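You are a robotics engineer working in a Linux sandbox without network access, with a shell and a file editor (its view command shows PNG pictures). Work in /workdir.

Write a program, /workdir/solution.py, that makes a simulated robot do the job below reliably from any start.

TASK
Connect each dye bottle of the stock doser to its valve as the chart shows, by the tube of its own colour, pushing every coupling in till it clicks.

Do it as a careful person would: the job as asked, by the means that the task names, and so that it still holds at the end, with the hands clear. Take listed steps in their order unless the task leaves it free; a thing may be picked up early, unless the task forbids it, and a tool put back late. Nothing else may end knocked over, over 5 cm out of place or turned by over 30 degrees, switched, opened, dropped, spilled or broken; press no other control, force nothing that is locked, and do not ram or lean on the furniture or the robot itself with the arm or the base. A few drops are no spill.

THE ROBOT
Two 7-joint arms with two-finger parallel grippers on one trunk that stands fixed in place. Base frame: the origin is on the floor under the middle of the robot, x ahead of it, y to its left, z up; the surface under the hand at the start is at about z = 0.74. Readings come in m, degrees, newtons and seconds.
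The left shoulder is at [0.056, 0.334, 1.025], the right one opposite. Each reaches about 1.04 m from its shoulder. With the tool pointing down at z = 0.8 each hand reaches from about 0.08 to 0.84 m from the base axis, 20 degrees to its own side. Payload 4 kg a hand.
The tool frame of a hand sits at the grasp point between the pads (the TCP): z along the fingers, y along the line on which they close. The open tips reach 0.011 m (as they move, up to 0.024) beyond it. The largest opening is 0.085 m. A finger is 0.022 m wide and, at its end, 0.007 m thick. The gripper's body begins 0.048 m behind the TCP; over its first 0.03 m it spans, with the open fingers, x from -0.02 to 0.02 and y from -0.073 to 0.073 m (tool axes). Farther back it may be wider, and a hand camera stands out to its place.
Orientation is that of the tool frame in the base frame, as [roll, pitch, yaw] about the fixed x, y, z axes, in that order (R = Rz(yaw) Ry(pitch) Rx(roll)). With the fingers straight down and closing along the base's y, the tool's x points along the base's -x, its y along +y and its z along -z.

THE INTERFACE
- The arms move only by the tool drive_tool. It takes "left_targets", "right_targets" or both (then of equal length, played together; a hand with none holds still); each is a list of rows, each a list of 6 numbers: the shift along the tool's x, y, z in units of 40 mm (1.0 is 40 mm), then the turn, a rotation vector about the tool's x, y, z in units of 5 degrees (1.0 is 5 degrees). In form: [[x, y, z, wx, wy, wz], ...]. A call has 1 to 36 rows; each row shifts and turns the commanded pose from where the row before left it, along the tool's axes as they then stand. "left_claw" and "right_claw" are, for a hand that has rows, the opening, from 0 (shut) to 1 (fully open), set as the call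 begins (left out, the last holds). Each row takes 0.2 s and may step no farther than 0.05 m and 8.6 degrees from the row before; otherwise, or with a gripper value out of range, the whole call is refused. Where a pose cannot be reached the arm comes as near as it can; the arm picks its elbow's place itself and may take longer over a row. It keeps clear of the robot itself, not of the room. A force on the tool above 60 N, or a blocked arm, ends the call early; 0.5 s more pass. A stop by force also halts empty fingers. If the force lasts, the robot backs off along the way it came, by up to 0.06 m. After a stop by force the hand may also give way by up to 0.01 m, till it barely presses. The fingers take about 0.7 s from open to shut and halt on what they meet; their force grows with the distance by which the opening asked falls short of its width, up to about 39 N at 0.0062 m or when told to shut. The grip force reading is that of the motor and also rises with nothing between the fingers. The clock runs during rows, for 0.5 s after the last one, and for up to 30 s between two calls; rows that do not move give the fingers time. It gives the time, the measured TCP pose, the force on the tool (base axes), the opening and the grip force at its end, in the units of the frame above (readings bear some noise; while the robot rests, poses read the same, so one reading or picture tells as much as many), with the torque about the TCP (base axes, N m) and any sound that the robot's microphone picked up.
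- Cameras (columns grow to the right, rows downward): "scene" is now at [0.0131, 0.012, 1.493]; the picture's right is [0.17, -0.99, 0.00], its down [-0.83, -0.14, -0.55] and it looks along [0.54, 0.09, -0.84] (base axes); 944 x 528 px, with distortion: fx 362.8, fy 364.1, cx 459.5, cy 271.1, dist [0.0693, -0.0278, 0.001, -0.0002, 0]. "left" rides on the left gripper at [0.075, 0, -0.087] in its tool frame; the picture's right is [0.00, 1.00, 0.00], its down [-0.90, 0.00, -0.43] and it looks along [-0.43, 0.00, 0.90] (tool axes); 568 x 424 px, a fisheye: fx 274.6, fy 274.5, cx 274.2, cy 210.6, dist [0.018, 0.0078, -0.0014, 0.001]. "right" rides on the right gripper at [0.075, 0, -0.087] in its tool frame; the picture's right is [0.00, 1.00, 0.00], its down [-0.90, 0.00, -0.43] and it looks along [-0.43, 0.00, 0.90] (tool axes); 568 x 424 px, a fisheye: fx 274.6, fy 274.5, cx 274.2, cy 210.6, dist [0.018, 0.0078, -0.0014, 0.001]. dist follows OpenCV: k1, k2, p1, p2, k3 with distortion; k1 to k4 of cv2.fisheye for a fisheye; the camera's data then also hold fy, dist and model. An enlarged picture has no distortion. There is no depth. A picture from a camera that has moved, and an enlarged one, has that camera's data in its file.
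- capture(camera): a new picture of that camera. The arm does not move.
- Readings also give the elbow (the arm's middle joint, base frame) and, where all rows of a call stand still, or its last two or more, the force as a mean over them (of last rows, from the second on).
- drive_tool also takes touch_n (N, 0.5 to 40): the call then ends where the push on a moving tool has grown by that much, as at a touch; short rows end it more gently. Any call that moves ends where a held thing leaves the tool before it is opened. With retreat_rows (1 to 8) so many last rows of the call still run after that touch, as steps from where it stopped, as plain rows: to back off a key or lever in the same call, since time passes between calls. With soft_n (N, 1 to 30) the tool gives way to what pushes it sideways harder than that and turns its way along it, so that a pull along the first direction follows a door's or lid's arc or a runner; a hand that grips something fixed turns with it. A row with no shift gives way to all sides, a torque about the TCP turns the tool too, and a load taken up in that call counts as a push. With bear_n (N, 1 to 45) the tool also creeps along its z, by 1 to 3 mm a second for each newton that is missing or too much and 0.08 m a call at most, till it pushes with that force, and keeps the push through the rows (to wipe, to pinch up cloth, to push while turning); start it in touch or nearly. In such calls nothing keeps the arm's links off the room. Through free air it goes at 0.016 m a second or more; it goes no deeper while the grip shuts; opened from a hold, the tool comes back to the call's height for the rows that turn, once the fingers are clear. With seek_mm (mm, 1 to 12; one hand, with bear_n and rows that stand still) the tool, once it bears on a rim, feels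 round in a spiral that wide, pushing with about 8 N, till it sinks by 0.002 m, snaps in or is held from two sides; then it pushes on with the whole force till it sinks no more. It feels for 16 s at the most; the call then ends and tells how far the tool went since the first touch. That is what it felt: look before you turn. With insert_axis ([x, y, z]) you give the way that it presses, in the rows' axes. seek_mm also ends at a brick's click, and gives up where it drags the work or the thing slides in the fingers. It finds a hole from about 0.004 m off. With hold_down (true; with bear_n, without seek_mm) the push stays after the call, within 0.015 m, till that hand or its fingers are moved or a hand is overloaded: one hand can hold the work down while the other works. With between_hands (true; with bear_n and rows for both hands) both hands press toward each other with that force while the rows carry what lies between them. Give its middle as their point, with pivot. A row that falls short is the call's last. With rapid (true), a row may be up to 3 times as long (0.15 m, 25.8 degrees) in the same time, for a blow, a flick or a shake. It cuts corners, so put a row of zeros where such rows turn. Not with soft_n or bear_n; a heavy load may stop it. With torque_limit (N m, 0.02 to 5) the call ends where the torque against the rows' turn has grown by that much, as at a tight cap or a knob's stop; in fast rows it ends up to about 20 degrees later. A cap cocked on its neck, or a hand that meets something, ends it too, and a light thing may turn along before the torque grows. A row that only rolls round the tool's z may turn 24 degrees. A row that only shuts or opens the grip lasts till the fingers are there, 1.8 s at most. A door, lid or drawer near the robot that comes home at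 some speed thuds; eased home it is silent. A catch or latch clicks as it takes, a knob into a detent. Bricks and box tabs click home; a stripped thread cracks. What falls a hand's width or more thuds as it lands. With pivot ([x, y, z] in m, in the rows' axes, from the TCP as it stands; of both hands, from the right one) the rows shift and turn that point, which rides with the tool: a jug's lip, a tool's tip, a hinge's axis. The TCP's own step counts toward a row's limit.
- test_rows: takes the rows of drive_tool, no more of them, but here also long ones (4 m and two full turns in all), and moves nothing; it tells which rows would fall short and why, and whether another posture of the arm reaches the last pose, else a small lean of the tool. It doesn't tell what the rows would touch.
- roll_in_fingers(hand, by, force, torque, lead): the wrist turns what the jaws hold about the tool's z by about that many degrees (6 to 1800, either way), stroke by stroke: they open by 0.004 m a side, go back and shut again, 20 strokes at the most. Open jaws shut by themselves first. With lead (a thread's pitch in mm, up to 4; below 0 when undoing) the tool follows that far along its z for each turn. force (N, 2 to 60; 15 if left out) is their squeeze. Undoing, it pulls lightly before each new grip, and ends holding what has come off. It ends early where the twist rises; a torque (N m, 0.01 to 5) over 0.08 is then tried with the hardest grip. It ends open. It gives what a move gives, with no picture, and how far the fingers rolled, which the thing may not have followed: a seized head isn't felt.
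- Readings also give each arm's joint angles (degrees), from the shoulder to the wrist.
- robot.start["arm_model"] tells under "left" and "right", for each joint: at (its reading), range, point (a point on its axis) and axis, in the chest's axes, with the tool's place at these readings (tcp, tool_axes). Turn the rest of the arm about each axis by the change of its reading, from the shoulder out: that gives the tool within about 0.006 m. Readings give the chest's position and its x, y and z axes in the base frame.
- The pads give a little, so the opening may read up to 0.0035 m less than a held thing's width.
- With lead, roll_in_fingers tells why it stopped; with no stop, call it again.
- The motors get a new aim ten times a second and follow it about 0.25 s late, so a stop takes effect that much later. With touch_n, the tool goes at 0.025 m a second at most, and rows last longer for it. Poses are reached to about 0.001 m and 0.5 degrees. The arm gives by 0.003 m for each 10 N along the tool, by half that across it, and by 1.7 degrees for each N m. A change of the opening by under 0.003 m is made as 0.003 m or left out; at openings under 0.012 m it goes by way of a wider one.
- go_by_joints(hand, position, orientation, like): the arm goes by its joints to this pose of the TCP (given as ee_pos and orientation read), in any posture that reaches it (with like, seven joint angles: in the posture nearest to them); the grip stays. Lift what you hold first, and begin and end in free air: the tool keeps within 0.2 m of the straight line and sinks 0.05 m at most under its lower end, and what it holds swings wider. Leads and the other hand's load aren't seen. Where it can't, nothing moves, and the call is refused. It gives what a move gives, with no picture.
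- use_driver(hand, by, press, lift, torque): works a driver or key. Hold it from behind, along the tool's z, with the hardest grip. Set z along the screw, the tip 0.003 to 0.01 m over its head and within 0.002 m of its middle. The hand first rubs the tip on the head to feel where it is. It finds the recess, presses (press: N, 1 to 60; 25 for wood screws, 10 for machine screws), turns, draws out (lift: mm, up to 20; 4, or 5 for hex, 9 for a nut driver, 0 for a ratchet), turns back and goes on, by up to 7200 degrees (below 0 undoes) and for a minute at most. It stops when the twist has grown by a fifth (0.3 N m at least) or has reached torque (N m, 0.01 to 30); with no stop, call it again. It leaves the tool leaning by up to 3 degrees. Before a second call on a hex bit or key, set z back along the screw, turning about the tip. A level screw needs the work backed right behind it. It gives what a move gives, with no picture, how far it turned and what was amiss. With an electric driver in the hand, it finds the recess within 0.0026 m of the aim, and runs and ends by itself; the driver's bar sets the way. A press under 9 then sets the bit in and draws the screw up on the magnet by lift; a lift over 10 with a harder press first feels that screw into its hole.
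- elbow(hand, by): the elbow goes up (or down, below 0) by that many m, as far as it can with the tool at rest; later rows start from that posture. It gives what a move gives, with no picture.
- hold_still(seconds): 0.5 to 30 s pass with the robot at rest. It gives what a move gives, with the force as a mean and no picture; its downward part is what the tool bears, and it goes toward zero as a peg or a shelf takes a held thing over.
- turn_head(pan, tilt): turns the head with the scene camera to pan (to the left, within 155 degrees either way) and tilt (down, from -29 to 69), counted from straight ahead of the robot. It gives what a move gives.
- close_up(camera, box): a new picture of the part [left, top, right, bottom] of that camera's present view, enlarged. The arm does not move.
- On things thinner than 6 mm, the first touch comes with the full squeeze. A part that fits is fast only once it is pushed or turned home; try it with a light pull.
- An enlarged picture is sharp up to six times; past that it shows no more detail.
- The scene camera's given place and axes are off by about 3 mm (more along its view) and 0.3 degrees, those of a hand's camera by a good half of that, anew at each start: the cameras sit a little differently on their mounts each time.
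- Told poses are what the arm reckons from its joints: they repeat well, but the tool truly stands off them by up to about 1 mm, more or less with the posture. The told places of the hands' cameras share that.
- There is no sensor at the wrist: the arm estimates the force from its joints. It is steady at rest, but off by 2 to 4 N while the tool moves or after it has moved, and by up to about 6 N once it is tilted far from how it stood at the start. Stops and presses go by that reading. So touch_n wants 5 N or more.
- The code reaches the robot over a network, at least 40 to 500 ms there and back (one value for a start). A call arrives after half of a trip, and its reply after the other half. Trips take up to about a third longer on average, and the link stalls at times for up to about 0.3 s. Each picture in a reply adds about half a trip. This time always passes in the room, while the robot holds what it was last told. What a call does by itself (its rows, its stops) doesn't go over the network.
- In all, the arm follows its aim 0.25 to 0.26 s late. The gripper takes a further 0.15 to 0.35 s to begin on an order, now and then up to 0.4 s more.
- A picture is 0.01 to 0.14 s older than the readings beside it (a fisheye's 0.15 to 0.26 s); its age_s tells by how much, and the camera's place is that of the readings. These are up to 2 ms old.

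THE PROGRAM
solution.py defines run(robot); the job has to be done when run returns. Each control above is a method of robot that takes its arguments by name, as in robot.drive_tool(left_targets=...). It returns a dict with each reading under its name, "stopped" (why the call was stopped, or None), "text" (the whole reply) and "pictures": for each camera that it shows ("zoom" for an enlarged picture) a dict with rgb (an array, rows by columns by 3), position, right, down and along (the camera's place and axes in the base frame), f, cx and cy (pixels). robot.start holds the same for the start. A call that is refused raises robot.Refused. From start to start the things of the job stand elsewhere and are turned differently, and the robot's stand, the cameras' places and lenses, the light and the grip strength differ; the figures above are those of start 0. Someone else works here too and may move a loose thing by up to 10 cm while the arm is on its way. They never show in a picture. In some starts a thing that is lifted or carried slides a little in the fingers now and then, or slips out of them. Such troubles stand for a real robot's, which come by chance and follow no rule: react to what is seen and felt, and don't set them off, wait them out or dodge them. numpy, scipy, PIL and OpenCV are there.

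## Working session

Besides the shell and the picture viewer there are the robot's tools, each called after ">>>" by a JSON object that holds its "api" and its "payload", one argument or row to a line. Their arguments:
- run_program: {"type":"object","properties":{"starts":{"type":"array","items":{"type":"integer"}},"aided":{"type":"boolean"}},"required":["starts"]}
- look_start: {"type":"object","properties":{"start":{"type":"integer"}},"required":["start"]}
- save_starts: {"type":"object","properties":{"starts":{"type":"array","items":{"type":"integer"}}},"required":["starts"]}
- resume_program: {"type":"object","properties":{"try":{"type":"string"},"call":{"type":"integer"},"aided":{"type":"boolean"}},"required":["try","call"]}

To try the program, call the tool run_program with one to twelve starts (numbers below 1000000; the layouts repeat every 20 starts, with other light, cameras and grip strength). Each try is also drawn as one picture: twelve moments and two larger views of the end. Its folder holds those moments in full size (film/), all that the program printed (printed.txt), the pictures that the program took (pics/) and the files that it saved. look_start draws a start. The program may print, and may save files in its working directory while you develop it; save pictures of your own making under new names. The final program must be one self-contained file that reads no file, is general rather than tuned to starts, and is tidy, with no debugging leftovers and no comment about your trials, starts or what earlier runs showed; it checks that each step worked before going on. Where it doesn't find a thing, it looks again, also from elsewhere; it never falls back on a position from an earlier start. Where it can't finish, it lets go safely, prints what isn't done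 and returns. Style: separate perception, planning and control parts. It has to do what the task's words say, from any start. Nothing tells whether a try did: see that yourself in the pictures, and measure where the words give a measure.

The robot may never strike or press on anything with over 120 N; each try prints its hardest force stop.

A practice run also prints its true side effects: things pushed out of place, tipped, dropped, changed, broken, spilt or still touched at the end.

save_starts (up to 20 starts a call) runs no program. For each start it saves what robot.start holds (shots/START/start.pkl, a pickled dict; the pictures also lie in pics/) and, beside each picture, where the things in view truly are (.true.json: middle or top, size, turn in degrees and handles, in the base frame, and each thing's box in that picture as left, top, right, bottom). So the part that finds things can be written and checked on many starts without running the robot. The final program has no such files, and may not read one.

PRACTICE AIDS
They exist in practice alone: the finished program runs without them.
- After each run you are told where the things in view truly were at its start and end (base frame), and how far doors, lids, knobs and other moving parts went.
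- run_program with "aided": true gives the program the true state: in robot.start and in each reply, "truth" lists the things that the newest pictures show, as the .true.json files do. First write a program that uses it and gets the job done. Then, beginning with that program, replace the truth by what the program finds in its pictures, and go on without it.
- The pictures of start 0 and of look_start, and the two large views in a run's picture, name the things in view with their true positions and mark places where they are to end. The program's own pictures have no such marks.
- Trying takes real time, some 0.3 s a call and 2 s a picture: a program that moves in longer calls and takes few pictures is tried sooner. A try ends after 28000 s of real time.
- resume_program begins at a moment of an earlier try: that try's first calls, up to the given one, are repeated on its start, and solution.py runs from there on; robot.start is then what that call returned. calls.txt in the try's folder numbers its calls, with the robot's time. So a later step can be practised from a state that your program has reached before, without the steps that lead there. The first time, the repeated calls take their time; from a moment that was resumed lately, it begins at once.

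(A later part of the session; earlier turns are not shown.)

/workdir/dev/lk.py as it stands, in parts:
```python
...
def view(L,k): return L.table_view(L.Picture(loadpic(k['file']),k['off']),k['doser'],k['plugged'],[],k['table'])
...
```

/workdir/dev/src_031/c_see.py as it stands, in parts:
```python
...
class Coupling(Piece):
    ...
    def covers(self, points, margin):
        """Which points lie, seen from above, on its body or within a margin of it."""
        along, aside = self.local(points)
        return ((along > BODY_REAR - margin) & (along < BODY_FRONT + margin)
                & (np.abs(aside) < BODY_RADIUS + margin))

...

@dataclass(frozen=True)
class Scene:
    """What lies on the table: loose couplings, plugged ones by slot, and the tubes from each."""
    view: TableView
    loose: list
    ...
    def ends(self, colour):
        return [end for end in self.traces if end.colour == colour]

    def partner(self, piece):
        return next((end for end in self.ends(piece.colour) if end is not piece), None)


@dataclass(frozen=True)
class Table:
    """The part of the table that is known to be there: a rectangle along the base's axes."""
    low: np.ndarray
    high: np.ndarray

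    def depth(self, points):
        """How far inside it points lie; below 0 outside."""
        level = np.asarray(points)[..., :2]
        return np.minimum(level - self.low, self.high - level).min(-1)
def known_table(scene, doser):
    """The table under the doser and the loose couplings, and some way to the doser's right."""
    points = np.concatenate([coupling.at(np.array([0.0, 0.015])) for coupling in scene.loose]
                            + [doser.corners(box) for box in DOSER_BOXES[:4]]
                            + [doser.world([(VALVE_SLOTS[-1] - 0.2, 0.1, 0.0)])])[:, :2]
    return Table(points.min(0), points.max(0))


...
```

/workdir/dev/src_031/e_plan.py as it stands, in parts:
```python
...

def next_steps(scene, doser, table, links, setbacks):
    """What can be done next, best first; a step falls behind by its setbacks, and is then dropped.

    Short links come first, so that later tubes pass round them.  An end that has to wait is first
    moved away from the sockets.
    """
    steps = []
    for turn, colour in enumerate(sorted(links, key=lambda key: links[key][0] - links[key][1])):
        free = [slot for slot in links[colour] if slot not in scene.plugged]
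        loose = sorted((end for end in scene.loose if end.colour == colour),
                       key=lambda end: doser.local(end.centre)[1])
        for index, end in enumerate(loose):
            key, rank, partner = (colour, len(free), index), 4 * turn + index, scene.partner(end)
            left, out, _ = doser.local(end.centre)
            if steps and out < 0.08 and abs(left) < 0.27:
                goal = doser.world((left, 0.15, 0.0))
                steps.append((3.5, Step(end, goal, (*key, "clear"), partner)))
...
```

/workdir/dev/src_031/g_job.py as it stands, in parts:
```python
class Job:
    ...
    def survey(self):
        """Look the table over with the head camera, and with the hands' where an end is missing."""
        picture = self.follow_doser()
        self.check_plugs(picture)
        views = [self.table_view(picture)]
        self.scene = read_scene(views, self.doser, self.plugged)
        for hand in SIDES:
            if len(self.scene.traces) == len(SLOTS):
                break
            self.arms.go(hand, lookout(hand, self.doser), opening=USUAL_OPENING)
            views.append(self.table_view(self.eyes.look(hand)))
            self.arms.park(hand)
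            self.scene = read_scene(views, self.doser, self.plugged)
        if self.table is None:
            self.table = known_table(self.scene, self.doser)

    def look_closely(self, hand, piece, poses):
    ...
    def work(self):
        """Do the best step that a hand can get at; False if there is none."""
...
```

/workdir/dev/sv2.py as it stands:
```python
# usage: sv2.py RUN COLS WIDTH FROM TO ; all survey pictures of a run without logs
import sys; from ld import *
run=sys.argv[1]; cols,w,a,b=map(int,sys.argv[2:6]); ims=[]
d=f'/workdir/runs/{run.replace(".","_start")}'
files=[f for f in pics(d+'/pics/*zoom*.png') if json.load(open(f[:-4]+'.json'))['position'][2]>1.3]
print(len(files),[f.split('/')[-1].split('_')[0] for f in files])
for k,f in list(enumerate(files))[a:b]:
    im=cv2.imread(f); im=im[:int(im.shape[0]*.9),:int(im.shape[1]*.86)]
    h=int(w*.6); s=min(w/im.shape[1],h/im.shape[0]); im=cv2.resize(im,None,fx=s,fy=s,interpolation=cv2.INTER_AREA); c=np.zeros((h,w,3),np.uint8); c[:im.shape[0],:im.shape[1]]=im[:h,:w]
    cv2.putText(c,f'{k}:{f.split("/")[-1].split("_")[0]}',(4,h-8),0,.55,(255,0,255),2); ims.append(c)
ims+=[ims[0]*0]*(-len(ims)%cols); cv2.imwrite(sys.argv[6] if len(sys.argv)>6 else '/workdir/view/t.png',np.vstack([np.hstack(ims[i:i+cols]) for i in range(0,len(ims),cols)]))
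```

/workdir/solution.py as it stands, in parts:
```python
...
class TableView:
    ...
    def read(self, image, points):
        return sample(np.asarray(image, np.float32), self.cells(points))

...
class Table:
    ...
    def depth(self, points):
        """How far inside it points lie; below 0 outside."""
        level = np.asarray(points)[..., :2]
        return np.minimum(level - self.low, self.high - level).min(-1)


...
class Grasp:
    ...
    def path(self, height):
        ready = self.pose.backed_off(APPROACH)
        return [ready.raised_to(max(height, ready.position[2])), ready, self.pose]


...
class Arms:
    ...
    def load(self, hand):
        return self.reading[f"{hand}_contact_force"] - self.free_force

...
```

```bash
cd /workdir/dev; ls /tmp/over | wc -l; cmp ../solution.py ../runs/031_start112/solution.py && echo "solution.py = run 031 version"; cp ../solution.py solution_031.py; rm -rf src_031; cp -r ../src src_031
cat > t_over.py <<'EOF'
import sys; from ld import *
L=lib()
ORDER=['black','yellow','blue','red']
def hidden(scene,table,lower,upper,rim):
    tr=[scene.traces[e] for e in scene.loose if e.colour==lower and len(scene.traces[e])>1]
    if not tr: return 0.0
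    pts=np.concatenate([np.linspace(t[:-1],t[1:],5,endpoint=False).reshape(-1,3) for t in tr])
    pts=pts[table.depth(pts)<rim]
    if not len(pts): return 0.0
    v=scene.view
    return float(((v.read(v.dyes[upper],pts)>0.5)&(v.read(v.dyes[lower],pts)<0.3)).sum())
rows=[]
for f in sorted(glob.glob('/tmp/over/*.pkl'),key=lambda d:(int(d.split('start')[1][:-4])%20,d)):
    name=f.split('/')[-1][:-4]; lay=int(name.split('start')[1])%20
    for k,(pf,s,doser,table) in enumerate(pickle.load(open(f,'rb'))):
        n={c:sum(e.colour==c for e in s.loose) for c in ORDER}
        for i,a in enumerate(ORDER):
            for b in ORDER[i+1:]:
                if n[a]==2 and n[b]>=1:
                    rows.append((lay,name,k,os.path.basename(pf),a,b,*[hidden(s,table,x,y,r) for r in (0.04,1.0) for x,y in ((a,b),(b,a))]))
pickle.dump(rows,open('/tmp/over_rows.pk','wb'))
for r in rows:
    if r[6]-r[7]>=4 or r[0]==14 and r[4:6]==('yellow','red'): print(r)
EOF
time python t_over.py
```

```text
96
solution.py = run 031 version
(1, '018_start1', 0, '019_zoom.png', 'yellow', 'red', 29.0, 0.0, 45.0, 12.0)
(1, '018_start1', 1, '070_zoom.png', 'yellow', 'red', 30.0, 0.0, 46.0, 12.0)
(1, '018_start1', 2, '118_zoom.png', 'yellow', 'red', 26.0, 0.0, 40.0, 13.0)
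(1, '020_start21', 0, '019_zoom.png', 'yellow', 'red', 30.0, 0.0, 48.0, 12.0)
(1, '020_start21', 1, '071_zoom.png', 'yellow', 'red', 29.0, 0.0, 46.0, 12.0)
(1, '020_start21', 2, '122_zoom.png', 'yellow', 'red', 29.0, 0.0, 41.0, 12.0)
(1, '021_start41', 0, '019_zoom.png', 'yellow', 'red', 28.0, 0.0, 44.0, 14.0)
(1, '021_start41', 1, '072_zoom.png', 'yellow', 'red', 30.0, 0.0, 46.0, 14.0)
(1, '021_start41', 2, '119_zoom.png', 'yellow', 'red', 30.0, 0.0, 41.0, 14.0)
(1, '021_start41', 3, '148_zoom.png', 'yellow', 'red', 30.0, 0.0, 41.0, 15.0)
(1, '025_start61', 0, '020_zoom.png', 'yellow', 'red', 30.0, 0.0, 47.0, 13.0)
(1, '025_start61', 1, '070_zoom.png', 'yellow', 'red', 30.0, 0.0, 48.0, 12.0)
(1, '025_start61', 2, '121_zoom.png', 'yellow', 'red', 29.0, 0.0, 41.0, 13.0)
(1, '025_start61', 3, '150_zoom.png', 'yellow', 'red', 31.0, 0.0, 43.0, 13.0)
(1, '027_start201', 0, '020_zoom.png', 'yellow', 'red', 26.0, 0.0, 42.0, 12.0)
(1, '027_start201', 1, '073_zoom.png', 'yellow', 'red', 24.0, 0.0, 39.0, 12.0)
(1, '027_start201', 2, '122_zoom.png', 'yellow', 'red', 26.0, 0.0, 41.0, 13.0)
(1, '027_start201', 3, '152_zoom.png', 'yellow', 'red', 25.0, 0.0, 39.0, 12.0)
(1, '028_start101', 0, '020_zoom.png', 'yellow', 'red', 25.0, 0.0, 40.0, 15.0)
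(1, '028_start101', 1, '067_zoom.png', 'yellow', 'red', 26.0, 0.0, 42.0, 14.0)
(1, '028_start101', 2, '113_zoom.png', 'yellow', 'red', 24.0, 0.0, 35.0, 16.0)
(1, '028_start101', 3, '143_zoom.png', 'yellow', 'red', 26.0, 0.0, 38.0, 17.0)
(1, '031_start121', 0, '019_zoom.png', 'yellow', 'red', 30.0, 0.0, 48.0, 13.0)
(1, '031_start121', 1, '073_zoom.png', 'yellow', 'red', 30.0, 0.0, 48.0, 13.0)
(1, '031_start121', 2, '124_zoom.png', 'yellow', 'red', 29.0, 0.0, 44.0, 15.0)
(1, '031_start121', 3, '153_zoom.png', 'yellow', 'red', 28.0, 0.0, 42.0, 15.0)
(4, '025_start64', 2, '121_zoom.png', 'yellow', 'red', 35.0, 0.0, 35.0, 0.0)
(4, '025_start64', 3, '138_zoom.png', 'yellow', 'red', 29.0, 0.0, 29.0, 0.0)
(4, '025_start64', 4, '155_zoom.png', 'yellow', 'red', 31.0, 0.0, 31.0, 0.0)
(6, '020_start26', 0, '019_zoom.png', 'yellow', 'red', 36.0, 29.0, 36.0, 29.0)
(6, '020_start26', 1, '068_zoom.png', 'yellow', 'red', 36.0, 29.0, 36.0, 29.0)
(6, '020_start26', 2, '111_zoom.png', 'yellow', 'red', 38.0, 28.0, 38.0, 28.0)
(6, '020_start26', 3, '147_zoom.png', 'yellow', 'red', 38.0, 28.0, 38.0, 28.0)
(6, '026_start66', 0, '020_zoom.png', 'yellow', 'red', 37.0, 33.0, 37.0, 33.0)
(6, '026_start66', 1, '071_zoom.png', 'yellow', 'red', 37.0, 33.0, 37.0, 33.0)
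(6, '028_start106', 0, '018_zoom.png', 'yellow', 'red', 40.0, 28.0, 40.0, 28.0)
(6, '028_start106', 1, '067_zoom.png', 'yellow', 'red', 39.0, 29.0, 39.0, 29.0)
(6, '028_start106', 2, '116_zoom.png', 'yellow', 'red', 38.0, 28.0, 38.0, 28.0)
(7, '018_start7', 0, '018_zoom.png', 'black', 'red', 28.0, 8.0, 28.0, 8.0)
(7, '021_start47', 0, '020_zoom.png', 'black', 'red', 29.0, 9.0, 29.0, 9.0)
(7, '025_start47', 0, '020_zoom.png', 'black', 'red', 31.0, 8.0, 31.0, 8.0)
(7, '027_start207', 0, '018_zoom.png', 'black', 'red', 26.0, 9.0, 26.0, 9.0)
(7, '028_start107', 0, '019_zoom.png', 'black', 'red', 28.0, 8.0, 28.0, 8.0)
(9, '020_start29', 0, '019_zoom.png', 'black', 'blue', 12.0, 0.0, 45.0, 27.0)
(9, '021_start49', 0, '019_zoom.png', 'black', 'blue', 11.0, 0.0, 41.0, 20.0)
(9, '025_start49', 0, '020_zoom.png', 'black', 'blue', 15.0, 0.0, 48.0, 23.0)
(9, '026_start49', 0, '020_zoom.png', 'black', 'blue', 10.0, 0.0, 43.0, 31.0)
(9, '027_start209', 0, '020_zoom.png', 'black', 'blue', 11.0, 0.0, 40.0, 24.0)
(9, '028_start109', 0, '018_zoom.png', 'black', 'blue', 13.0, 0.0, 47.0, 26.0)
(10, '028_start110', 7, '305_zoom.png', 'blue', 'red', 32.0, 0.0, 48.0, 0.0)
(10, '028_start110', 14, '491_zoom.png', 'blue', 'red', 5.0, 0.0, 5.0, 39.0)
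(11, '021_start51', 0, '020_zoom.png', 'yellow', 'red', 5.0, 0.0, 27.0, 20.0)
(11, '021_start51', 1, '071_zoom.png', 'yellow', 'red', 5.0, 0.0, 26.0, 20.0)
(11, '021_start51', 2, '115_zoom.png', 'yellow', 'red', 4.0, 0.0, 24.0, 21.0)
(11, '028_start111', 0, '020_zoom.png', 'yellow', 'red', 5.0, 0.0, 30.0, 19.0)
(11, '028_start111', 1, '070_zoom.png', 'yellow', 'red', 4.0, 0.0, 29.0, 19.0)
(11, '028_start111', 2, '117_zoom.png', 'yellow', 'red', 5.0, 0.0, 28.0, 18.0)
(14, '021_start54', 0, '021_zoom.png', 'yellow', 'red', 39.0, 0.0, 45.0, 0.0)
(14, '021_start54', 1, '068_zoom.png', 'yellow', 'red', 39.0, 0.0, 45.0, 0.0)
(14, '021_start54', 2, '115_zoom.png', 'yellow', 'red', 38.0, 0.0, 45.0, 0.0)
(14, '027_start214', 0, '018_zoom.png', 'yellow', 'red', 36.0, 0.0, 42.0, 0.0)
(14, '027_start214', 1, '068_zoom.png', 'yellow', 'red', 37.0, 0.0, 43.0, 0.0)
(14, '027_start214', 2, '115_zoom.png', 'yellow', 'red', 34.0, 0.0, 40.0, 0.0)
(14, '031_start114', 0, '018_zoom.png', 'yellow', 'red', 40.0, 0.0, 47.0, 0.0)
(14, '031_start114', 1, '072_zoom.png', 'yellow', 'red', 39.0, 0.0, 46.0, 0.0)
(14, '031_start114', 2, '121_zoom.png', 'yellow', 'red', 41.0, 0.0, 47.0, 0.0)
(19, '018_start19', 0, '020_zoom.png', 'yellow', 'red', 51.0, 26.0, 51.0, 26.0)
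(19, '018_start19', 1, '047_zoom.png', 'yellow', 'red', 52.0, 25.0, 52.0, 25.0)
(19, '018_start19', 2, '093_zoom.png', 'yellow', 'red', 51.0, 25.0, 51.0, 25.0)
(19, '018_start19', 3, '142_zoom.png', 'yellow', 'red', 51.0, 25.0, 51.0, 25.0)
(19, '018_start19', 4, '166_zoom.png', 'yellow', 'red', 45.0, 24.0, 45.0, 24.0)
(19, '018_start19', 8, '307_zoom.png', 'blue', 'red', 19.0, 0.0, 37.0, 27.0)
(19, '021_start59', 0, '020_zoom.png', 'yellow', 'red', 55.0, 27.0, 55.0, 27.0)
(19, '021_start59', 1, '048_zoom.png', 'yellow', 'red', 55.0, 27.0, 55.0, 27.0)
(19, '021_start59', 2, '077_zoom.png', 'yellow', 'red', 57.0, 27.0, 57.0, 27.0)
(19, '021_start59', 3, '120_zoom.png', 'yellow', 'red', 56.0, 27.0, 56.0, 27.0)
(19, '021_start59', 4, '162_zoom.png', 'yellow', 'red', 56.0, 27.0, 56.0, 27.0)
(19, '021_start59', 5, '187_zoom.png', 'yellow', 'red', 48.0, 28.0, 48.0, 28.0)
(19, '027_start219', 0, '019_zoom.png', 'yellow', 'red', 51.0, 27.0, 51.0, 27.0)
(19, '027_start219', 1, '048_zoom.png', 'yellow', 'red', 51.0, 26.0, 51.0, 26.0)
(19, '027_start219', 2, '097_zoom.png', 'yellow', 'red', 50.0, 27.0, 50.0, 27.0)
(19, '027_start219', 3, '145_zoom.png', 'yellow', 'red', 49.0, 26.0, 49.0, 26.0)
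(19, '027_start219', 4, '171_zoom.png', 'yellow', 'red', 42.0, 25.0, 42.0, 25.0)
(19, '031_start119', 0, '019_zoom.png', 'yellow', 'red', 58.0, 26.0, 58.0, 26.0)
(19, '031_start119', 1, '050_zoom.png', 'yellow', 'red', 58.0, 26.0, 58.0, 26.0)
(19, '031_start119', 2, '079_zoom.png', 'yellow', 'red', 57.0, 26.0, 57.0, 26.0)
(19, '031_start119', 3, '130_zoom.png', 'yellow', 'red', 56.0, 26.0, 56.0, 26.0)
(19, '031_start119', 4, '176_zoom.png', 'yellow', 'red', 56.0, 26.0, 56.0, 26.0)
(19, '031_start119', 5, '201_zoom.png', 'yellow', 'red', 49.0, 26.0, 49.0, 26.0)
real	0m16.847s
user	0m12.620s
sys	0m2.671s
```

```bash
cd /workdir/dev; python - <<'EOF'
import pickle
rows=pickle.load(open('/tmp/over_rows.pk','rb'))
print(len(rows))
from collections import defaultdict
g=defaultdict(list)
for r in rows:
    if r[8]>=15 and r[9]<=0.2*r[8]: g[r[0],r[4],r[5]].append(f'{r[1][1:3]}.{r[1].split("start")[1]}#{r[2]}:{r[6]:.0f}/{r[8]:.0f}/{r[9]:.0f}')
for k,v in g.items(): print(k,len(v),' '.join(v[:9]))
EOF
python sv2.py 025.64 4 390 1 9 ../view/t.png
```

```text
1714
(0, 'yellow', 'blue') 13 21.40#0:0/73/13 21.40#1:0/70/12 21.40#2:0/71/12 25.40#2:0/71/14 26.80#0:0/66/11 26.80#1:0/71/12 26.80#2:0/70/11 28.100#0:0/74/11 28.100#1:0/76/11
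(3, 'yellow', 'blue') 1 18.3#2:0/30/0
(4, 'black', 'blue') 3 18.4#0:0/90/14 20.24#0:0/101/15 28.104#0:0/143/16
(4, 'yellow', 'blue') 4 20.24#2:0/36/0 25.64#2:0/59/0 25.64#3:0/62/0 25.64#4:0/60/0
(4, 'yellow', 'red') 3 25.64#2:35/35/0 25.64#3:29/29/0 25.64#4:31/31/0
(5, 'yellow', 'blue') 1 21.45#2:0/77/7
(6, 'black', 'blue') 3 20.26#0:0/39/0 26.66#0:0/61/0 28.106#0:0/38/0
(7, 'blue', 'red') 1 28.107#6:0/45/0
(8, 'blue', 'red') 3 20.28#5:0/29/0 26.68#4:0/27/0 28.108#8:0/17/0
(9, 'blue', 'red') 2 20.29#2:0/18/3 28.109#1:0/20/0
(10, 'blue', 'red') 5 18.10#4:0/71/0 20.30#4:0/57/0 27.210#4:0/62/0 28.110#4:0/65/0 28.110#7:32/48/0
(11, 'blue', 'red') 4 18.11#5:0/46/0 21.51#5:0/18/0 27.211#5:0/49/0 28.111#5:0/49/0
(14, 'yellow', 'red') 9 21.54#0:39/45/0 21.54#1:39/45/0 21.54#2:38/45/0 27.214#0:36/42/0 27.214#1:37/43/0 27.214#2:34/40/0 31.114#0:40/47/0 31.114#1:39/46/0 31.114#2:41/47/0
(14, 'blue', 'red') 3 21.54#3:0/37/0 21.54#4:0/19/0 27.214#4:0/25/0
(15, 'black', 'blue') 4 25.55#0:0/39/5 26.55#0:0/41/5 27.215#0:0/40/5 31.115#0:0/36/5
(15, 'blue', 'red') 2 26.55#5:0/56/0 26.75#5:0/24/0
(19, 'blue', 'red') 1 18.19#7:0/74/0
14 ['007', '019', '073', '121', '138', '155', '202', '250', '275', '318', '365', '392', '439', '481']
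```

View /workdir/view/t.png

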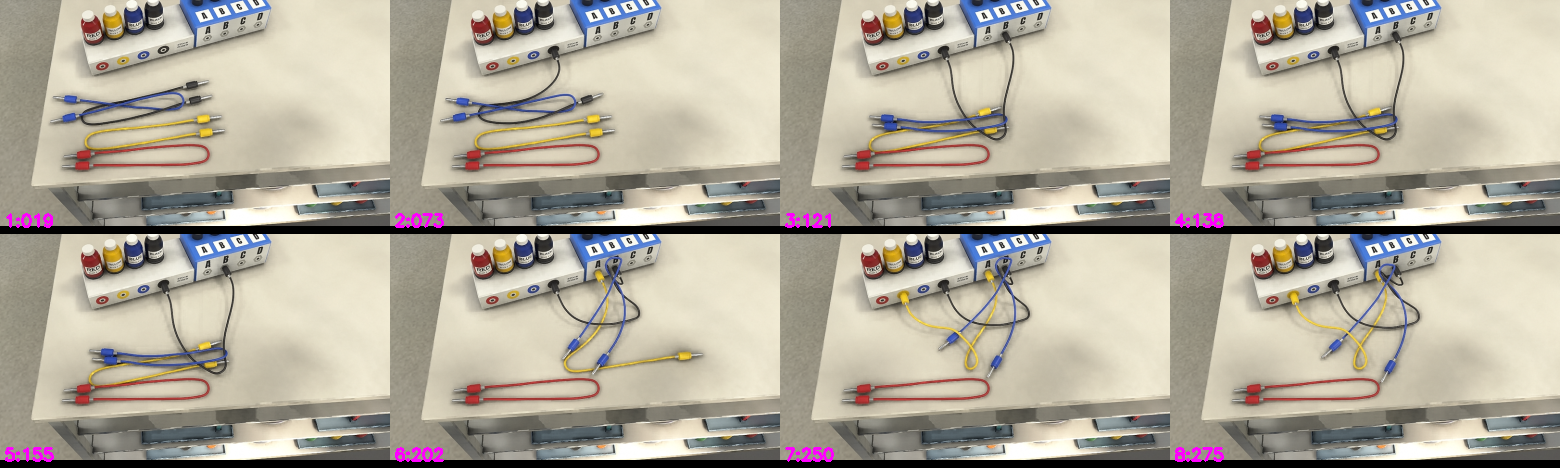

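```bash
cd /workdir; python - <<'EOF'
import re
p='src/c_see.py'; s=open(p).read()
old='''        return next((end for end in self.ends(piece.colour) if end is not piece), None)

'''
new='''        return next((end for end in self.ends(piece.colour) if end is not piece), None)

    def underpasses(self, colour, other):
        """Points 1 mm apart on the traces of one colour's tube, where another's lies over it."""
        traces = [self.traces[end] for end in self.ends(colour)]
        points = np.concatenate([np.linspace(trace[:-1], trace[1:], 5, False).reshape(-1, 3)
                                 for trace in traces] + [self.view.points[0, :1]])
        own, over = (self.view.read(self.view.dyes[dye], points) for dye in (colour, other))
        beside = [~coupling.covers(points, 0.006) for coupling in self.loose]
        return points[np.all([own < 0.3, over > 0.5, *beside], 0)]

'''
assert old in s; s=s.replace(old,new); open(p,'w').write(s)

p='src/e_plan.py'; s=open(p).read()
old='''def next_steps(scene, doser, table, links, setbacks):
    """What can be done next, best first; a step falls behind by its setbacks, and is then dropped.

    Short links come first, so that later tubes pass round them.  An end that has to wait is first
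    moved away from the sockets.
    """
    steps = []
    for turn, colour in enumerate(sorted(links, key=lambda key: links[key][0] - links[key][1])):
'''
new='''def might_tip_off(scene, table, colour, other):
    """Whether another tube lies loosely on top of this one, close to the table's rim."""
    under, over = scene.underpasses(colour, other), scene.underpasses(other, colour)
    return (table.depth(under) < 0.04).sum() > 15 and len(over) < 0.15 * len(under)


def ordered_links(scene, table, links):
    """The links in the order of work.

    Short ones come first, so that later tubes pass round them; but a tube waits till the end if
    lifting it might tip a later one off the table.
    """
    order = sorted(links, key=lambda colour: links[colour][0] - links[colour][1])
    waits = {colour: any(might_tip_off(scene, table, colour, other) for other in order[turn + 1:])
             for turn, colour in enumerate(order)}
    return {colour: links[colour] for colour in sorted(order, key=waits.get)}


def next_steps(scene, doser, table, links, setbacks):
    """What can be done next, best first; a step falls behind by its setbacks, and is then dropped.

    An end that has to wait is first moved away from the sockets.
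    """
    steps = []
    for turn, colour in enumerate(links):
'''
assert old in s; s=s.replace(old,new); open(p,'w').write(s)

p='src/g_job.py'; s=open(p).read()
old='''            self.table = known_table(self.scene, self.doser)
'''
new=old+'''            self.links = ordered_links(self.scene, self.table, self.links)
'''
assert old in s; s=s.replace(old,new); open(p,'w').write(s)
EOF
cd dev; cat > t_over2.py <<'EOF'
import sys; from ld import *
L=lib()
links={'red':(.21,-.1615),'yellow':(.158,-.0655),'blue':(.106,-.2095),'black':(.054,-.1135)}
from collections import defaultdict
res=defaultdict(list)
for f in sorted(glob.glob('/tmp/over/*.pkl'),key=lambda d:(int(d.split('start')[1][:-4])%20,d)):
    name=f.split('/')[-1][:-4]; lay=int(name.split('start')[1])%20
    pf,s,doser,table=pickle.load(open(f,'rb'))[0]
    s.view.points=np.array([[[*s.view.origin,s.view.LEVEL]]])
    o=list(L.ordered_links(s,table,links))
    u,v=s.underpasses('yellow','red'),s.underpasses('red','yellow')
    res[lay].append(('' if o==['black','yellow','blue','red'] else '>'.join(o)+' ')+f'{(table.depth(u)<.04).sum()}/{len(u)}/{len(v)}')
for k,v in res.items(): print(k,v)
# empty scenes
print(L.ordered_links(L.Scene(s.view,[],{},{}),table,links))
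one=s.loose[0]; print(L.ordered_links(L.Scene(s.view,[one],{},{one:s.traces[one][:1]}),table,links))
EOF
python t_over2.py
```

```text
0 ['0/0/0', '0/0/0', '0/0/0', '0/0/0', '0/0/0']
1 ['29/45/12', '30/48/12', '28/44/14', '30/47/13', '26/42/12', '25/40/15', '30/48/13']
2 ['10/10/44', '11/11/45', '12/12/49', '11/11/47']
3 ['0/0/0', '0/0/0', '0/0/0', '0/0/0', '0/0/0', '0/0/0']
4 ['0/0/0', '0/0/0', '0/0/0', '0/0/0', '0/0/0']
5 ['0/0/0', '0/0/0', '0/0/0', '0/0/0', '0/0/0', '0/0/0']
6 ['36/36/29', '37/37/33', '40/40/28']
7 ['0/0/0', '0/0/0', '0/0/0', '0/0/0', '0/0/0']
8 ['18/18/16', '17/17/17', '16/16/17']
9 ['0/34/32', '0/26/30', '0/26/30', '0/33/30', '0/35/33', '0/26/35']
10 ['13/13/15', '12/12/15', '13/13/15', '13/13/14']
11 ['3/33/20', '5/27/20', '0/26/21', '5/30/19']
12 ['0/0/0', '0/0/0', '0/0/0', '0/0/0', '0/0/0']
13 ['0/0/52', '0/0/53', '0/0/54', '0/0/49', '0/0/52']
14 ['black>blue>red>yellow 35/36/0', 'black>blue>red>yellow 31/34/0', 'black>blue>red>yellow 35/38/0']
15 ['11/11/60', '11/11/57', '12/12/56', '13/13/58', '13/13/58', '11/11/54', '12/12/57', '10/10/61']
16 ['0/0/0', '0/0/0', '0/0/0', '0/0/0']
17 ['0/0/37', '0/0/40', '0/0/40', '0/0/40', '0/0/39']
18 ['0/0/0', '0/0/0', '0/0/0', '0/0/0']
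19 ['51/51/26', '55/55/27', '51/51/27', '58/58/26']
{'black': (0.054, -0.1135), 'yellow': (0.158, -0.0655), 'blue': (0.106, -0.2095), 'red': (0.21, -0.1615)}
{'black': (0.054, -0.1135), 'yellow': (0.158, -0.0655), 'blue': (0.106, -0.2095), 'red': (0.21, -0.1615)}
```

```bash
cd /workdir; python - <<'EOF'
p='src/c_see.py'; s=open(p).read()
a=s.index('        traces = [self.traces[end] for end in self.ends(colour)]'); b=s.index('\n\n@dataclass(frozen=True)\nclass Table:')
s=s[:a]+'''        found = [np.zeros((0, 3))]
        for trace in map(self.traces.get, self.ends(colour)):
            points = np.linspace(trace, np.r_[trace[1:], trace[-1:]], 5, False).reshape(-1, 3)
            own, over = (self.view.read(self.view.dyes[dye], points) for dye in (colour, other))
            beside = [~coupling.covers(points, 0.006) for coupling in self.loose]
            found.append(points[np.all([own < 0.3, over > 0.5, *beside], 0)])
        return np.concatenate(found)
'''+s[b:]
open(p,'w').write(s)
EOF
(cd dev; python t_over2.py | grep -E '>|\{|^1 '); rm -rf /tmp/over; dev/build.sh final; awk 'length>100' solution.py; diff dev/solution_031.py solution.py
```

```text
1 ['29/45/12', '30/48/12', '28/44/14', '30/47/13', '26/42/12', '25/40/15', '30/48/13']
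14 ['black>blue>red>yellow 35/36/0', 'black>blue>red>yellow 31/34/0', 'black>blue>red>yellow 35/38/0']
{'black': (0.054, -0.1135), 'yellow': (0.158, -0.0655), 'blue': (0.106, -0.2095), 'red': (0.21, -0.1615)}
{'black': (0.054, -0.1135), 'yellow': (0.158, -0.0655), 'blue': (0.106, -0.2095), 'red': (0.21, -0.1615)}
1928 solution.py
799a800,809
>     def underpasses(self, colour, other):
>         """Points 1 mm apart on the traces of one colour's tube, where another's lies over it."""
>         found = [np.zeros((0, 3))]
>         for trace in map(self.traces.get, self.ends(colour)):
>             points = np.linspace(trace, np.r_[trace[1:], trace[-1:]], 5, False).reshape(-1, 3)
>             own, over = (self.view.read(self.view.dyes[dye], points) for dye in (colour, other))
>             beside = [~coupling.covers(points, 0.006) for coupling in self.loose]
>             found.append(points[np.all([own < 0.3, over > 0.5, *beside], 0)])
>         return np.concatenate(found)
> 
1252a1263,1280
> def might_tip_off(scene, table, colour, other):
>     """Whether another tube lies loosely on top of this one, close to the table's rim."""
>     under, over = scene.underpasses(colour, other), scene.underpasses(other, colour)
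>     return (table.depth(under) < 0.04).sum() > 15 and len(over) < 0.15 * len(under)
> 
> 
> def ordered_links(scene, table, links):
>     """The links in the order of work.
> 
>     Short ones come first, so that later tubes pass round them; but a tube waits till the end if
>     lifting it might tip a later one off the table.
>     """
>     order = sorted(links, key=lambda colour: links[colour][0] - links[colour][1])
>     waits = {colour: any(might_tip_off(scene, table, colour, other) for other in order[turn + 1:])
>              for turn, colour in enumerate(order)}
>     return {colour: links[colour] for colour in sorted(order, key=waits.get)}
> 
> 
1256,1257c1284
<     Short links come first, so that later tubes pass round them.  An end that has to wait is first
<     moved away from the sockets.
---
>     An end that has to wait is first moved away from the sockets.
1260c1287
<     for turn, colour in enumerate(sorted(links, key=lambda key: links[key][0] - links[key][1])):
---
>     for turn, colour in enumerate(links):
1616a1644
>             self.links = ordered_links(self.scene, self.table, self.links)
```

>>> {"api": "run_program", "payload": {
  "starts": [154,174,194,234],
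  "aided": false
}}

```text
start 154: the program ran to its end; ended at 505 s after 266 calls; force stops 0; side effects: sd yellow tube b on the floor; picture: runs/032_start154/film.png
truly, at the start (base frame, m): red dosing tube middle [0.269, -0.03, 0.748]; red coupling middle [0.246, 0.125, 0.748], turned 27.0 degrees; red coupling middle [0.28, 0.126, 0.749], turned 13.0 degrees; yellow dosing tube middle [0.235, -0.015, 0.742]; yellow coupling middle [0.314, -0.152, 0.748], turned 22.0 degrees; yellow coupling middle [0.282, -0.166, 0.748], turned 22.0 degrees; blue dosing tube middle [0.373, 0.013, 0.743]; blue coupling middle [0.356, 0.171, 0.748], turned 128.0 degrees; blue coupling middle [0.39, 0.171, 0.748], turned 64.0 degrees; black dosing tube middle [0.462, -0.004, 0.743]; black coupling middle [0.438, -0.161, 0.748], turned -65.0 degrees; black coupling middle [0.405, -0.153, 0.748], turned -137.0 degrees; stock doser middle [0.598, -0.078, 0.812], turned -85.0 degrees; tube chart middle [0.867, -0.022, 0.873], turned -96.0 degrees
truly, at the end (base frame, m): red dosing tube middle [0.411, -0.073, 0.758]; red coupling middle [0.515, 0.125, 0.773], turned -86.0 degrees; red coupling middle [0.55, -0.245, 0.773], turned 103.0 degrees; blue dosing tube middle [0.433, -0.145, 0.76]; blue coupling middle [0.554, -0.292, 0.773], turned -85.0 degrees; blue coupling middle [0.524, 0.021, 0.773], turned -79.0 degrees; black dosing tube middle [0.404, -0.117, 0.753]; black coupling middle [0.545, -0.197, 0.773], turned 89.0 degrees; black coupling middle [0.53, -0.031, 0.773], turned 81.0 degrees
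Not done: the yellow tube at its bottle, the yellow tube at its valve.

start 174: the program ran to its end; ended at 638 s after 316 calls; force stops 0; side effects: none; picture: runs/032_start174/film.png
truly, at the start (base frame, m): red dosing tube middle [0.269, -0.03, 0.748]; red coupling middle [0.246, 0.125, 0.748], turned 27.0 degrees; red coupling middle [0.28, 0.126, 0.749], turned 13.0 degrees; yellow dosing tube middle [0.235, -0.015, 0.742]; yellow coupling middle [0.314, -0.152, 0.748], turned 22.0 degrees; yellow coupling middle [0.282, -0.166, 0.748], turned 22.0 degrees; blue dosing tube middle [0.373, 0.013, 0.743]; blue coupling middle [0.356, 0.171, 0.748], turned 128.0 degrees; blue coupling middle [0.39, 0.171, 0.748], turned 64.0 degrees; black dosing tube middle [0.462, -0.004, 0.743]; black coupling middle [0.438, -0.161, 0.748], turned -65.0 degrees; black coupling middle [0.405, -0.153, 0.748], turned -137.0 degrees; stock doser middle [0.598, -0.078, 0.812], turned -85.0 degrees
truly, at the end (base frame, m): red dosing tube middle [0.419, -0.081, 0.759]; red coupling middle [0.515, 0.124, 0.773], turned -84.0 degrees; red coupling middle [0.55, -0.245, 0.773], turned -66.0 degrees; blue dosing tube middle [0.438, -0.144, 0.757]; blue coupling middle [0.555, -0.292, 0.773], turned -84.0 degrees; blue coupling middle [0.524, 0.021, 0.773], turned 91.0 degrees; black dosing tube middle [0.404, -0.117, 0.752]; black coupling middle [0.546, -0.197, 0.773], turned -65.0 degrees; black coupling middle [0.53, -0.031, 0.773], turned -64.0 degrees
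Not done: the yellow tube at its bottle, the yellow tube at its valve.

start 194: the program ran to its end; ended at 783 s after 361 calls; force stops 0; side effects: none; picture: runs/032_start194/film.png
truly, at the start (base frame, m): red dosing tube middle [0.269, -0.03, 0.748]; red coupling middle [0.246, 0.125, 0.748], turned 27.0 degrees; red coupling middle [0.28, 0.126, 0.749], turned 13.0 degrees; yellow dosing tube middle [0.235, -0.015, 0.742]; yellow coupling middle [0.314, -0.152, 0.748], turned 22.0 degrees; yellow coupling middle [0.282, -0.166, 0.748], turned 22.0 degrees; blue dosing tube middle [0.373, 0.013, 0.743]; blue coupling middle [0.356, 0.171, 0.748], turned 128.0 degrees; blue coupling middle [0.39, 0.171, 0.748], turned 64.0 degrees; black dosing tube middle [0.462, -0.004, 0.743]; black coupling middle [0.438, -0.161, 0.748], turned -65.0 degrees; black coupling middle [0.405, -0.153, 0.748], turned -137.0 degrees; stock doser middle [0.598, -0.078, 0.812], turned -85.0 degrees
truly, at the end (base frame, m): red dosing tube middle [0.411, -0.073, 0.757]; red coupling middle [0.515, 0.125, 0.773], turned -83.0 degrees; red coupling middle [0.55, -0.245, 0.773], turned -84.0 degrees; yellow dosing tube middle [0.384, -0.053, 0.758]; yellow coupling middle [0.52, 0.073, 0.773], turned 98.0 degrees; yellow coupling middle [0.54, -0.149, 0.773], turned 96.0 degrees; blue dosing tube middle [0.433, -0.144, 0.758]; blue coupling middle [0.554, -0.292, 0.773], turned -83.0 degrees; blue coupling middle [0.525, 0.021, 0.773], turned 94.0 degrees; black dosing tube middle [0.404, -0.116, 0.752]; black coupling middle [0.545, -0.197, 0.773], turned -79.0 degrees; black coupling middle [0.53, -0.031, 0.773], turned -67.0 degrees
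All four tubes are connected.

start 234: the program ran to its end; ended at 696 s after 378 calls; force stops 0; side effects: none; picture: runs/032_start234/film.png
truly, at the start (base frame, m): red dosing tube middle [0.269, -0.03, 0.748]; red coupling middle [0.246, 0.125, 0.748], turned 27.0 degrees; red coupling middle [0.28, 0.126, 0.749], turned 13.0 degrees; yellow dosing tube middle [0.235, -0.015, 0.742]; yellow coupling middle [0.314, -0.152, 0.748], turned 22.0 degrees; yellow coupling middle [0.282, -0.166, 0.748], turned 22.0 degrees; blue dosing tube middle [0.373, 0.013, 0.743]; blue coupling middle [0.356, 0.171, 0.748], turned 128.0 degrees; blue coupling middle [0.39, 0.171, 0.748], turned 64.0 degrees; black dosing tube middle [0.462, -0.004, 0.743]; black coupling middle [0.438, -0.161, 0.748], turned -65.0 degrees; black coupling middle [0.405, -0.153, 0.748], turned -137.0 degrees; stock doser middle [0.598, -0.078, 0.812], turned -85.0 degrees
truly, at the end (base frame, m): red dosing tube middle [0.411, -0.073, 0.758]; red coupling middle [0.515, 0.124, 0.773], turned 94.0 degrees; red coupling middle [0.55, -0.245, 0.773], turned 93.0 degrees; yellow dosing tube middle [0.405, -0.046, 0.76]; yellow coupling middle [0.541, -0.149, 0.773], turned 95.0 degrees; yellow coupling middle [0.52, 0.073, 0.773], turned 98.0 degrees; blue dosing tube middle [0.435, -0.144, 0.759]; blue coupling middle [0.555, -0.292, 0.773], turned -84.0 degrees; blue coupling middle [0.525, 0.021, 0.773], turned 93.0 degrees; black dosing tube middle [0.405, -0.117, 0.753]; black coupling middle [0.546, -0.197, 0.773], turned 89.0 degrees; black coupling middle [0.53, -0.031, 0.773], turned 90.0 degrees
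All four tubes are connected.
```

```bash
cd /workdir/dev; python sv2.py 032.154 4 390 4 8 ../view/a.png; python sv2.py 032.174 4 390 4 12 ../view/b.png; python sv2.py 032.194 4 390 4 12 ../view/c.png; python sv2.py 032.234 4 390 4 8 ../view/d.png; python - <<'EOF'
import cv2,numpy as np
cv2.imwrite('/workdir/view/t.png',np.vstack([cv2.imread(f'/workdir/view/{n}.png') for n in 'abcd']))
EOF
```

```text
8 ['007', '018', '067', '114', '154', '197', '240', '292']
9 ['007', '018', '071', '118', '161', '205', '251', '292', '346']
12 ['007', '019', '070', '116', '161', '204', '245', '287', '303', '327', '365', '406']
11 ['007', '018', '072', '123', '168', '215', '261', '305', '329', '376', '420']
```

View /workdir/view/t.png

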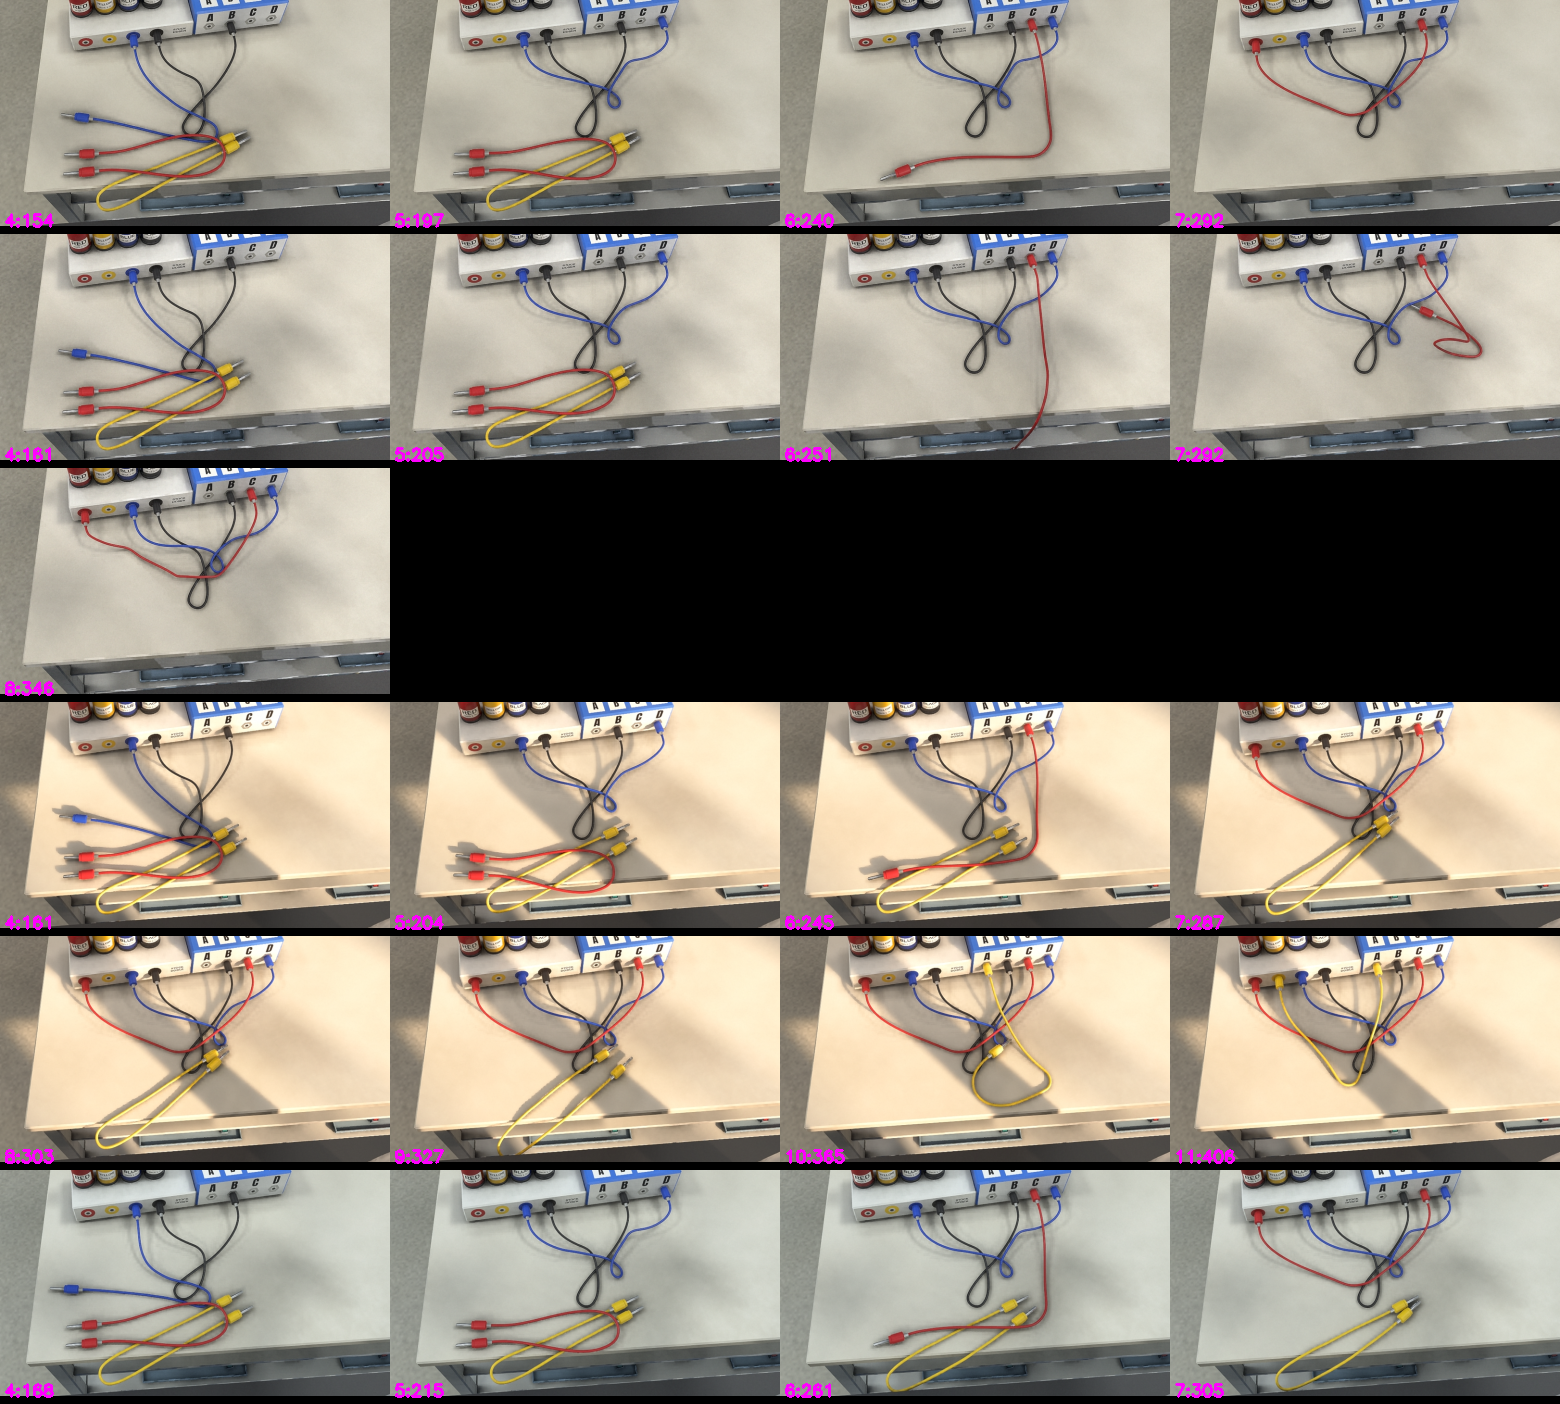

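```bash
cd /workdir; cp -r src dev/src_032; cat dev/resume2.py; cat dev/debug_tail.py | head -60; sed -n 108,118p runs/031_start114/calls.txt; cat runs/031_start114/pics/143_zoom.json | head -c 600
```

```text
# usage: resume2.py RUN CALL "slot:colour ..." ROUNDS ; state rebuilt from the pictures of a run without logs
import sys,pickle,base64; from ld import *; L=lib()
from collections import Counter
d=f'/workdir/runs/{sys.argv[1]}'; n=int(sys.argv[2])
Z=pics(d+'/pics/*zoom.png'); ov=L.Picture(loadpic([f for f in pics(d+'/pics/*scene.png')][1]))
guess=L.guess_dosers(ov)[0]; D0,_=L.fit_doser([L.Picture(loadpic(Z[0]))],guess,L.SLOTS,0.012)
C=np.array([[0,1,0],[-.9024,0,-.4308],[-.4308,0,.9024]]).T; off={'scene':np.zeros(3)}; P=[]
for h,f in zip(('left','right'),Z[1:3]):
    pic=L.Picture(loadpic(f)); A=pic.axes@C.T; hd=L.heading_of(A[:,1])-90
    pose=L.Pose(pic.position-A@[.075,0,-.087],hd,np.degrees(np.arcsin(A[:,2]@L.unit(hd))))
    a=L.camera_aside(pic,pose); off[h]=np.array([0,a,0.]); pic.position+=a*pose.axes[:,1]; P.append(pic)
D,c=L.fit_doser(P,D0,L.SLOTS,0.016); off['scene']+=(D.x-D0.x,D.y-D0.y,0); print(D0,D,c,off)
sc=L.read_scene([L.table_view(L.Picture(loadpic(Z[3]),off['scene']),D,{},[],None)],D,{}); T=L.known_table(sc,D)
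links={'red':(.21,-.1615),'yellow':(.158,-.0655),'blue':(.106,-.2095),'black':(.054,-.1135)}
plug={}
for w in sys.argv[3].split():
    c=dict(k='black',y='yellow',b='blue',r='red')[w[0]]
    for e in w[1:]: plug[links[c]['BV'.index(e)]]=c
st=pickle.load(open('/workdir/runs/027_start210/log.pkl','rb'))[0]
S=dict(doser=(D.x,D.y,D.heading),links=links,plugged=plug,table=np.array([T.low,T.high]),offsets=off,setbacks=Counter(),failed=[])
blob=base64.b64encode(pickle.dumps((S,{k:st[k] for k in ('arm_model','chest position','chest axes')}))).decode()
t=open('resume.py').read(); t=t[t.index("open('/workdir/solution.py','a')"):].replace('sys.argv[3] if len(sys.argv)>3 else 26','sys.argv[4]')
exec(t)


# ---------------- development only ----------------
import pickle as _pk, traceback as _tb, time as _time
_LOG = []
class _Proxy:
    def __init__(s, robot):
        s._r = robot; s.start = robot.start; s.Refused = robot.Refused; s.n = 0; s.truth = []; s._d = None
    def __getattr__(s, name):
        def call(**kw):
            try:
                r = getattr(s._r, name)(**kw)
            except s.Refused as e:
                _LOG.append((name, kw, e.args)); print('REFUSED', name, e); raise
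            s.n += 1
            q = {k: v for k, v in r.items() if k != 'pictures'}
            q['pictures'] = {c: {k: v for k, v in p.items() if k != 'rgb'} for c, p in (r.get('pictures') or {}).items()}
            _LOG.append((name, kw, q))
            if r.get('truth'):
                s.truth = r['truth']
                for t in s.truth:
                    if t['name'] == 'stock doser' and (t['centre'], t['yaw']) != getattr(s, '_d', None):
                        s._d = t['centre'], t['yaw']; _note(f'  #{s.n} doser truth {s._d}')
            if name in ('drive_tool', 'go_by_joints'):
                ex = [l for l in r['text'].split('\n') if not l.startswith(('left', 'right', 'chest', 'head', 'time'))]
                if ex or r['stopped']: _note(f'  #{s.n} t={r["time_s"]} {r["stopped"]} {ex}')
            return r
        return call
_NOTES = []
def _note(t): _NOTES.append(t)
def _fmt(x):
    if isinstance(x, Piece): return f'{x.colour}({x.centre[0]:.3f},{x.centre[1]:.3f},{x.centre[2]:.4f},{x.heading:.0f},{x.dip:.0f},s{getattr(x,"score",0):.2f})'
    if isinstance(x, Grasp): return f'G(r{x.handle.radius*1e3:.1f},d{(FINGER_TIP-x.pose.local(x.handle.piece.centre)[2])*1e3:.1f},l{x.pose.lean:.0f},r{x.pose.roll:.0f},o{x.opening*1e3:.0f},c{x.cost:.2f})'
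    if isinstance(x, Hold): return f'H({x.offset[0]*1e3:.1f},{x.offset[2]*1e3:.1f},{x.lean:.1f})'
    if isinstance(x, Pose): return f'P({x.position[0]:.4f},{x.position[1]:.4f},{x.position[2]:.4f},{x.heading:.1f},{x.lean:.1f})'
    if isinstance(x, list) and x and isinstance(x[0], Grasp): return f'{len(x)}x' + _fmt(x[0])
    if isinstance(x, (list, tuple)): return '[' + ' '.join(map(_fmt, x)) + ']'
    if isinstance(x, Picture): return 'pic'
    if isinstance(x, CloseView): return 'close'
    if isinstance(x, Step): return f'<{x.key[-1]} {_fmt(x.piece)} {x.slot}>'
    if isinstance(x, Doser): return f'D({x.x:.4f},{x.y:.4f},{x.heading:.2f})'
    if isinstance(x, np.ndarray): return str(np.round(x, 4))
    if isinstance(x, float): return f'{x:.4g}'
    return str(x)
def _trace(cls, name, after=None):
    f = getattr(cls, name)
    def g(self, *a, **k):
        n0 = _P.n
        if name in ('do', 'press_home'):
            _STATES[n0] = dict(doser=(self.doser.x, self.doser.y, self.doser.heading), links=self.links, plugged=dict(self.plugged), unseated=dict(self.unseated), table=np.array([self.table.low, self.table.high]), offsets={k: v.copy() for k, v in self.eyes.offsets.items()}, setbacks=Counter(self.setbacks), failed=list(self.failed_grasps))
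        try:
            r = f(self, *a, **k)
        except Trouble as e:
            _note(f'#{n0}-{_P.n} {name}{_fmt(a)} TROUBLE {e} ' + (after(self, a, None) if after else '')); raise
        _note(f'#{n0}-{_P.n} {name}{_fmt(a)} -> {_fmt(r)} ' + (after(self, a, r) if after else ''))
        return r
    setattr(cls, name, g)
_STATES = {}
def _err(c):
    T = [t for t in _P.truth if t['name'] == c.colour + ' coupling']
108 196.4 s drive_tool
109 197.6 s hold_still
110 197.7 s capture
111 199.4 s test_rows
112 201.7 s drive_tool
113 202.5 s drive_tool
114 204.9 s drive_tool
115 206.4 s drive_tool
116 217.8 s drive_tool
117 219.0 s hold_still
118 219.2 s close_up
{"position": [0.3843, -0.1649, 0.8702], "right": [-0.1, 0.995, 0.0012], "down": [0.8382, 0.0836, 0.539], "along": [0.5362, 0.0548, -0.8423], "f": 855.8, "cx": 284.6, "cy": 35.6, "age_s": 0.222}
```

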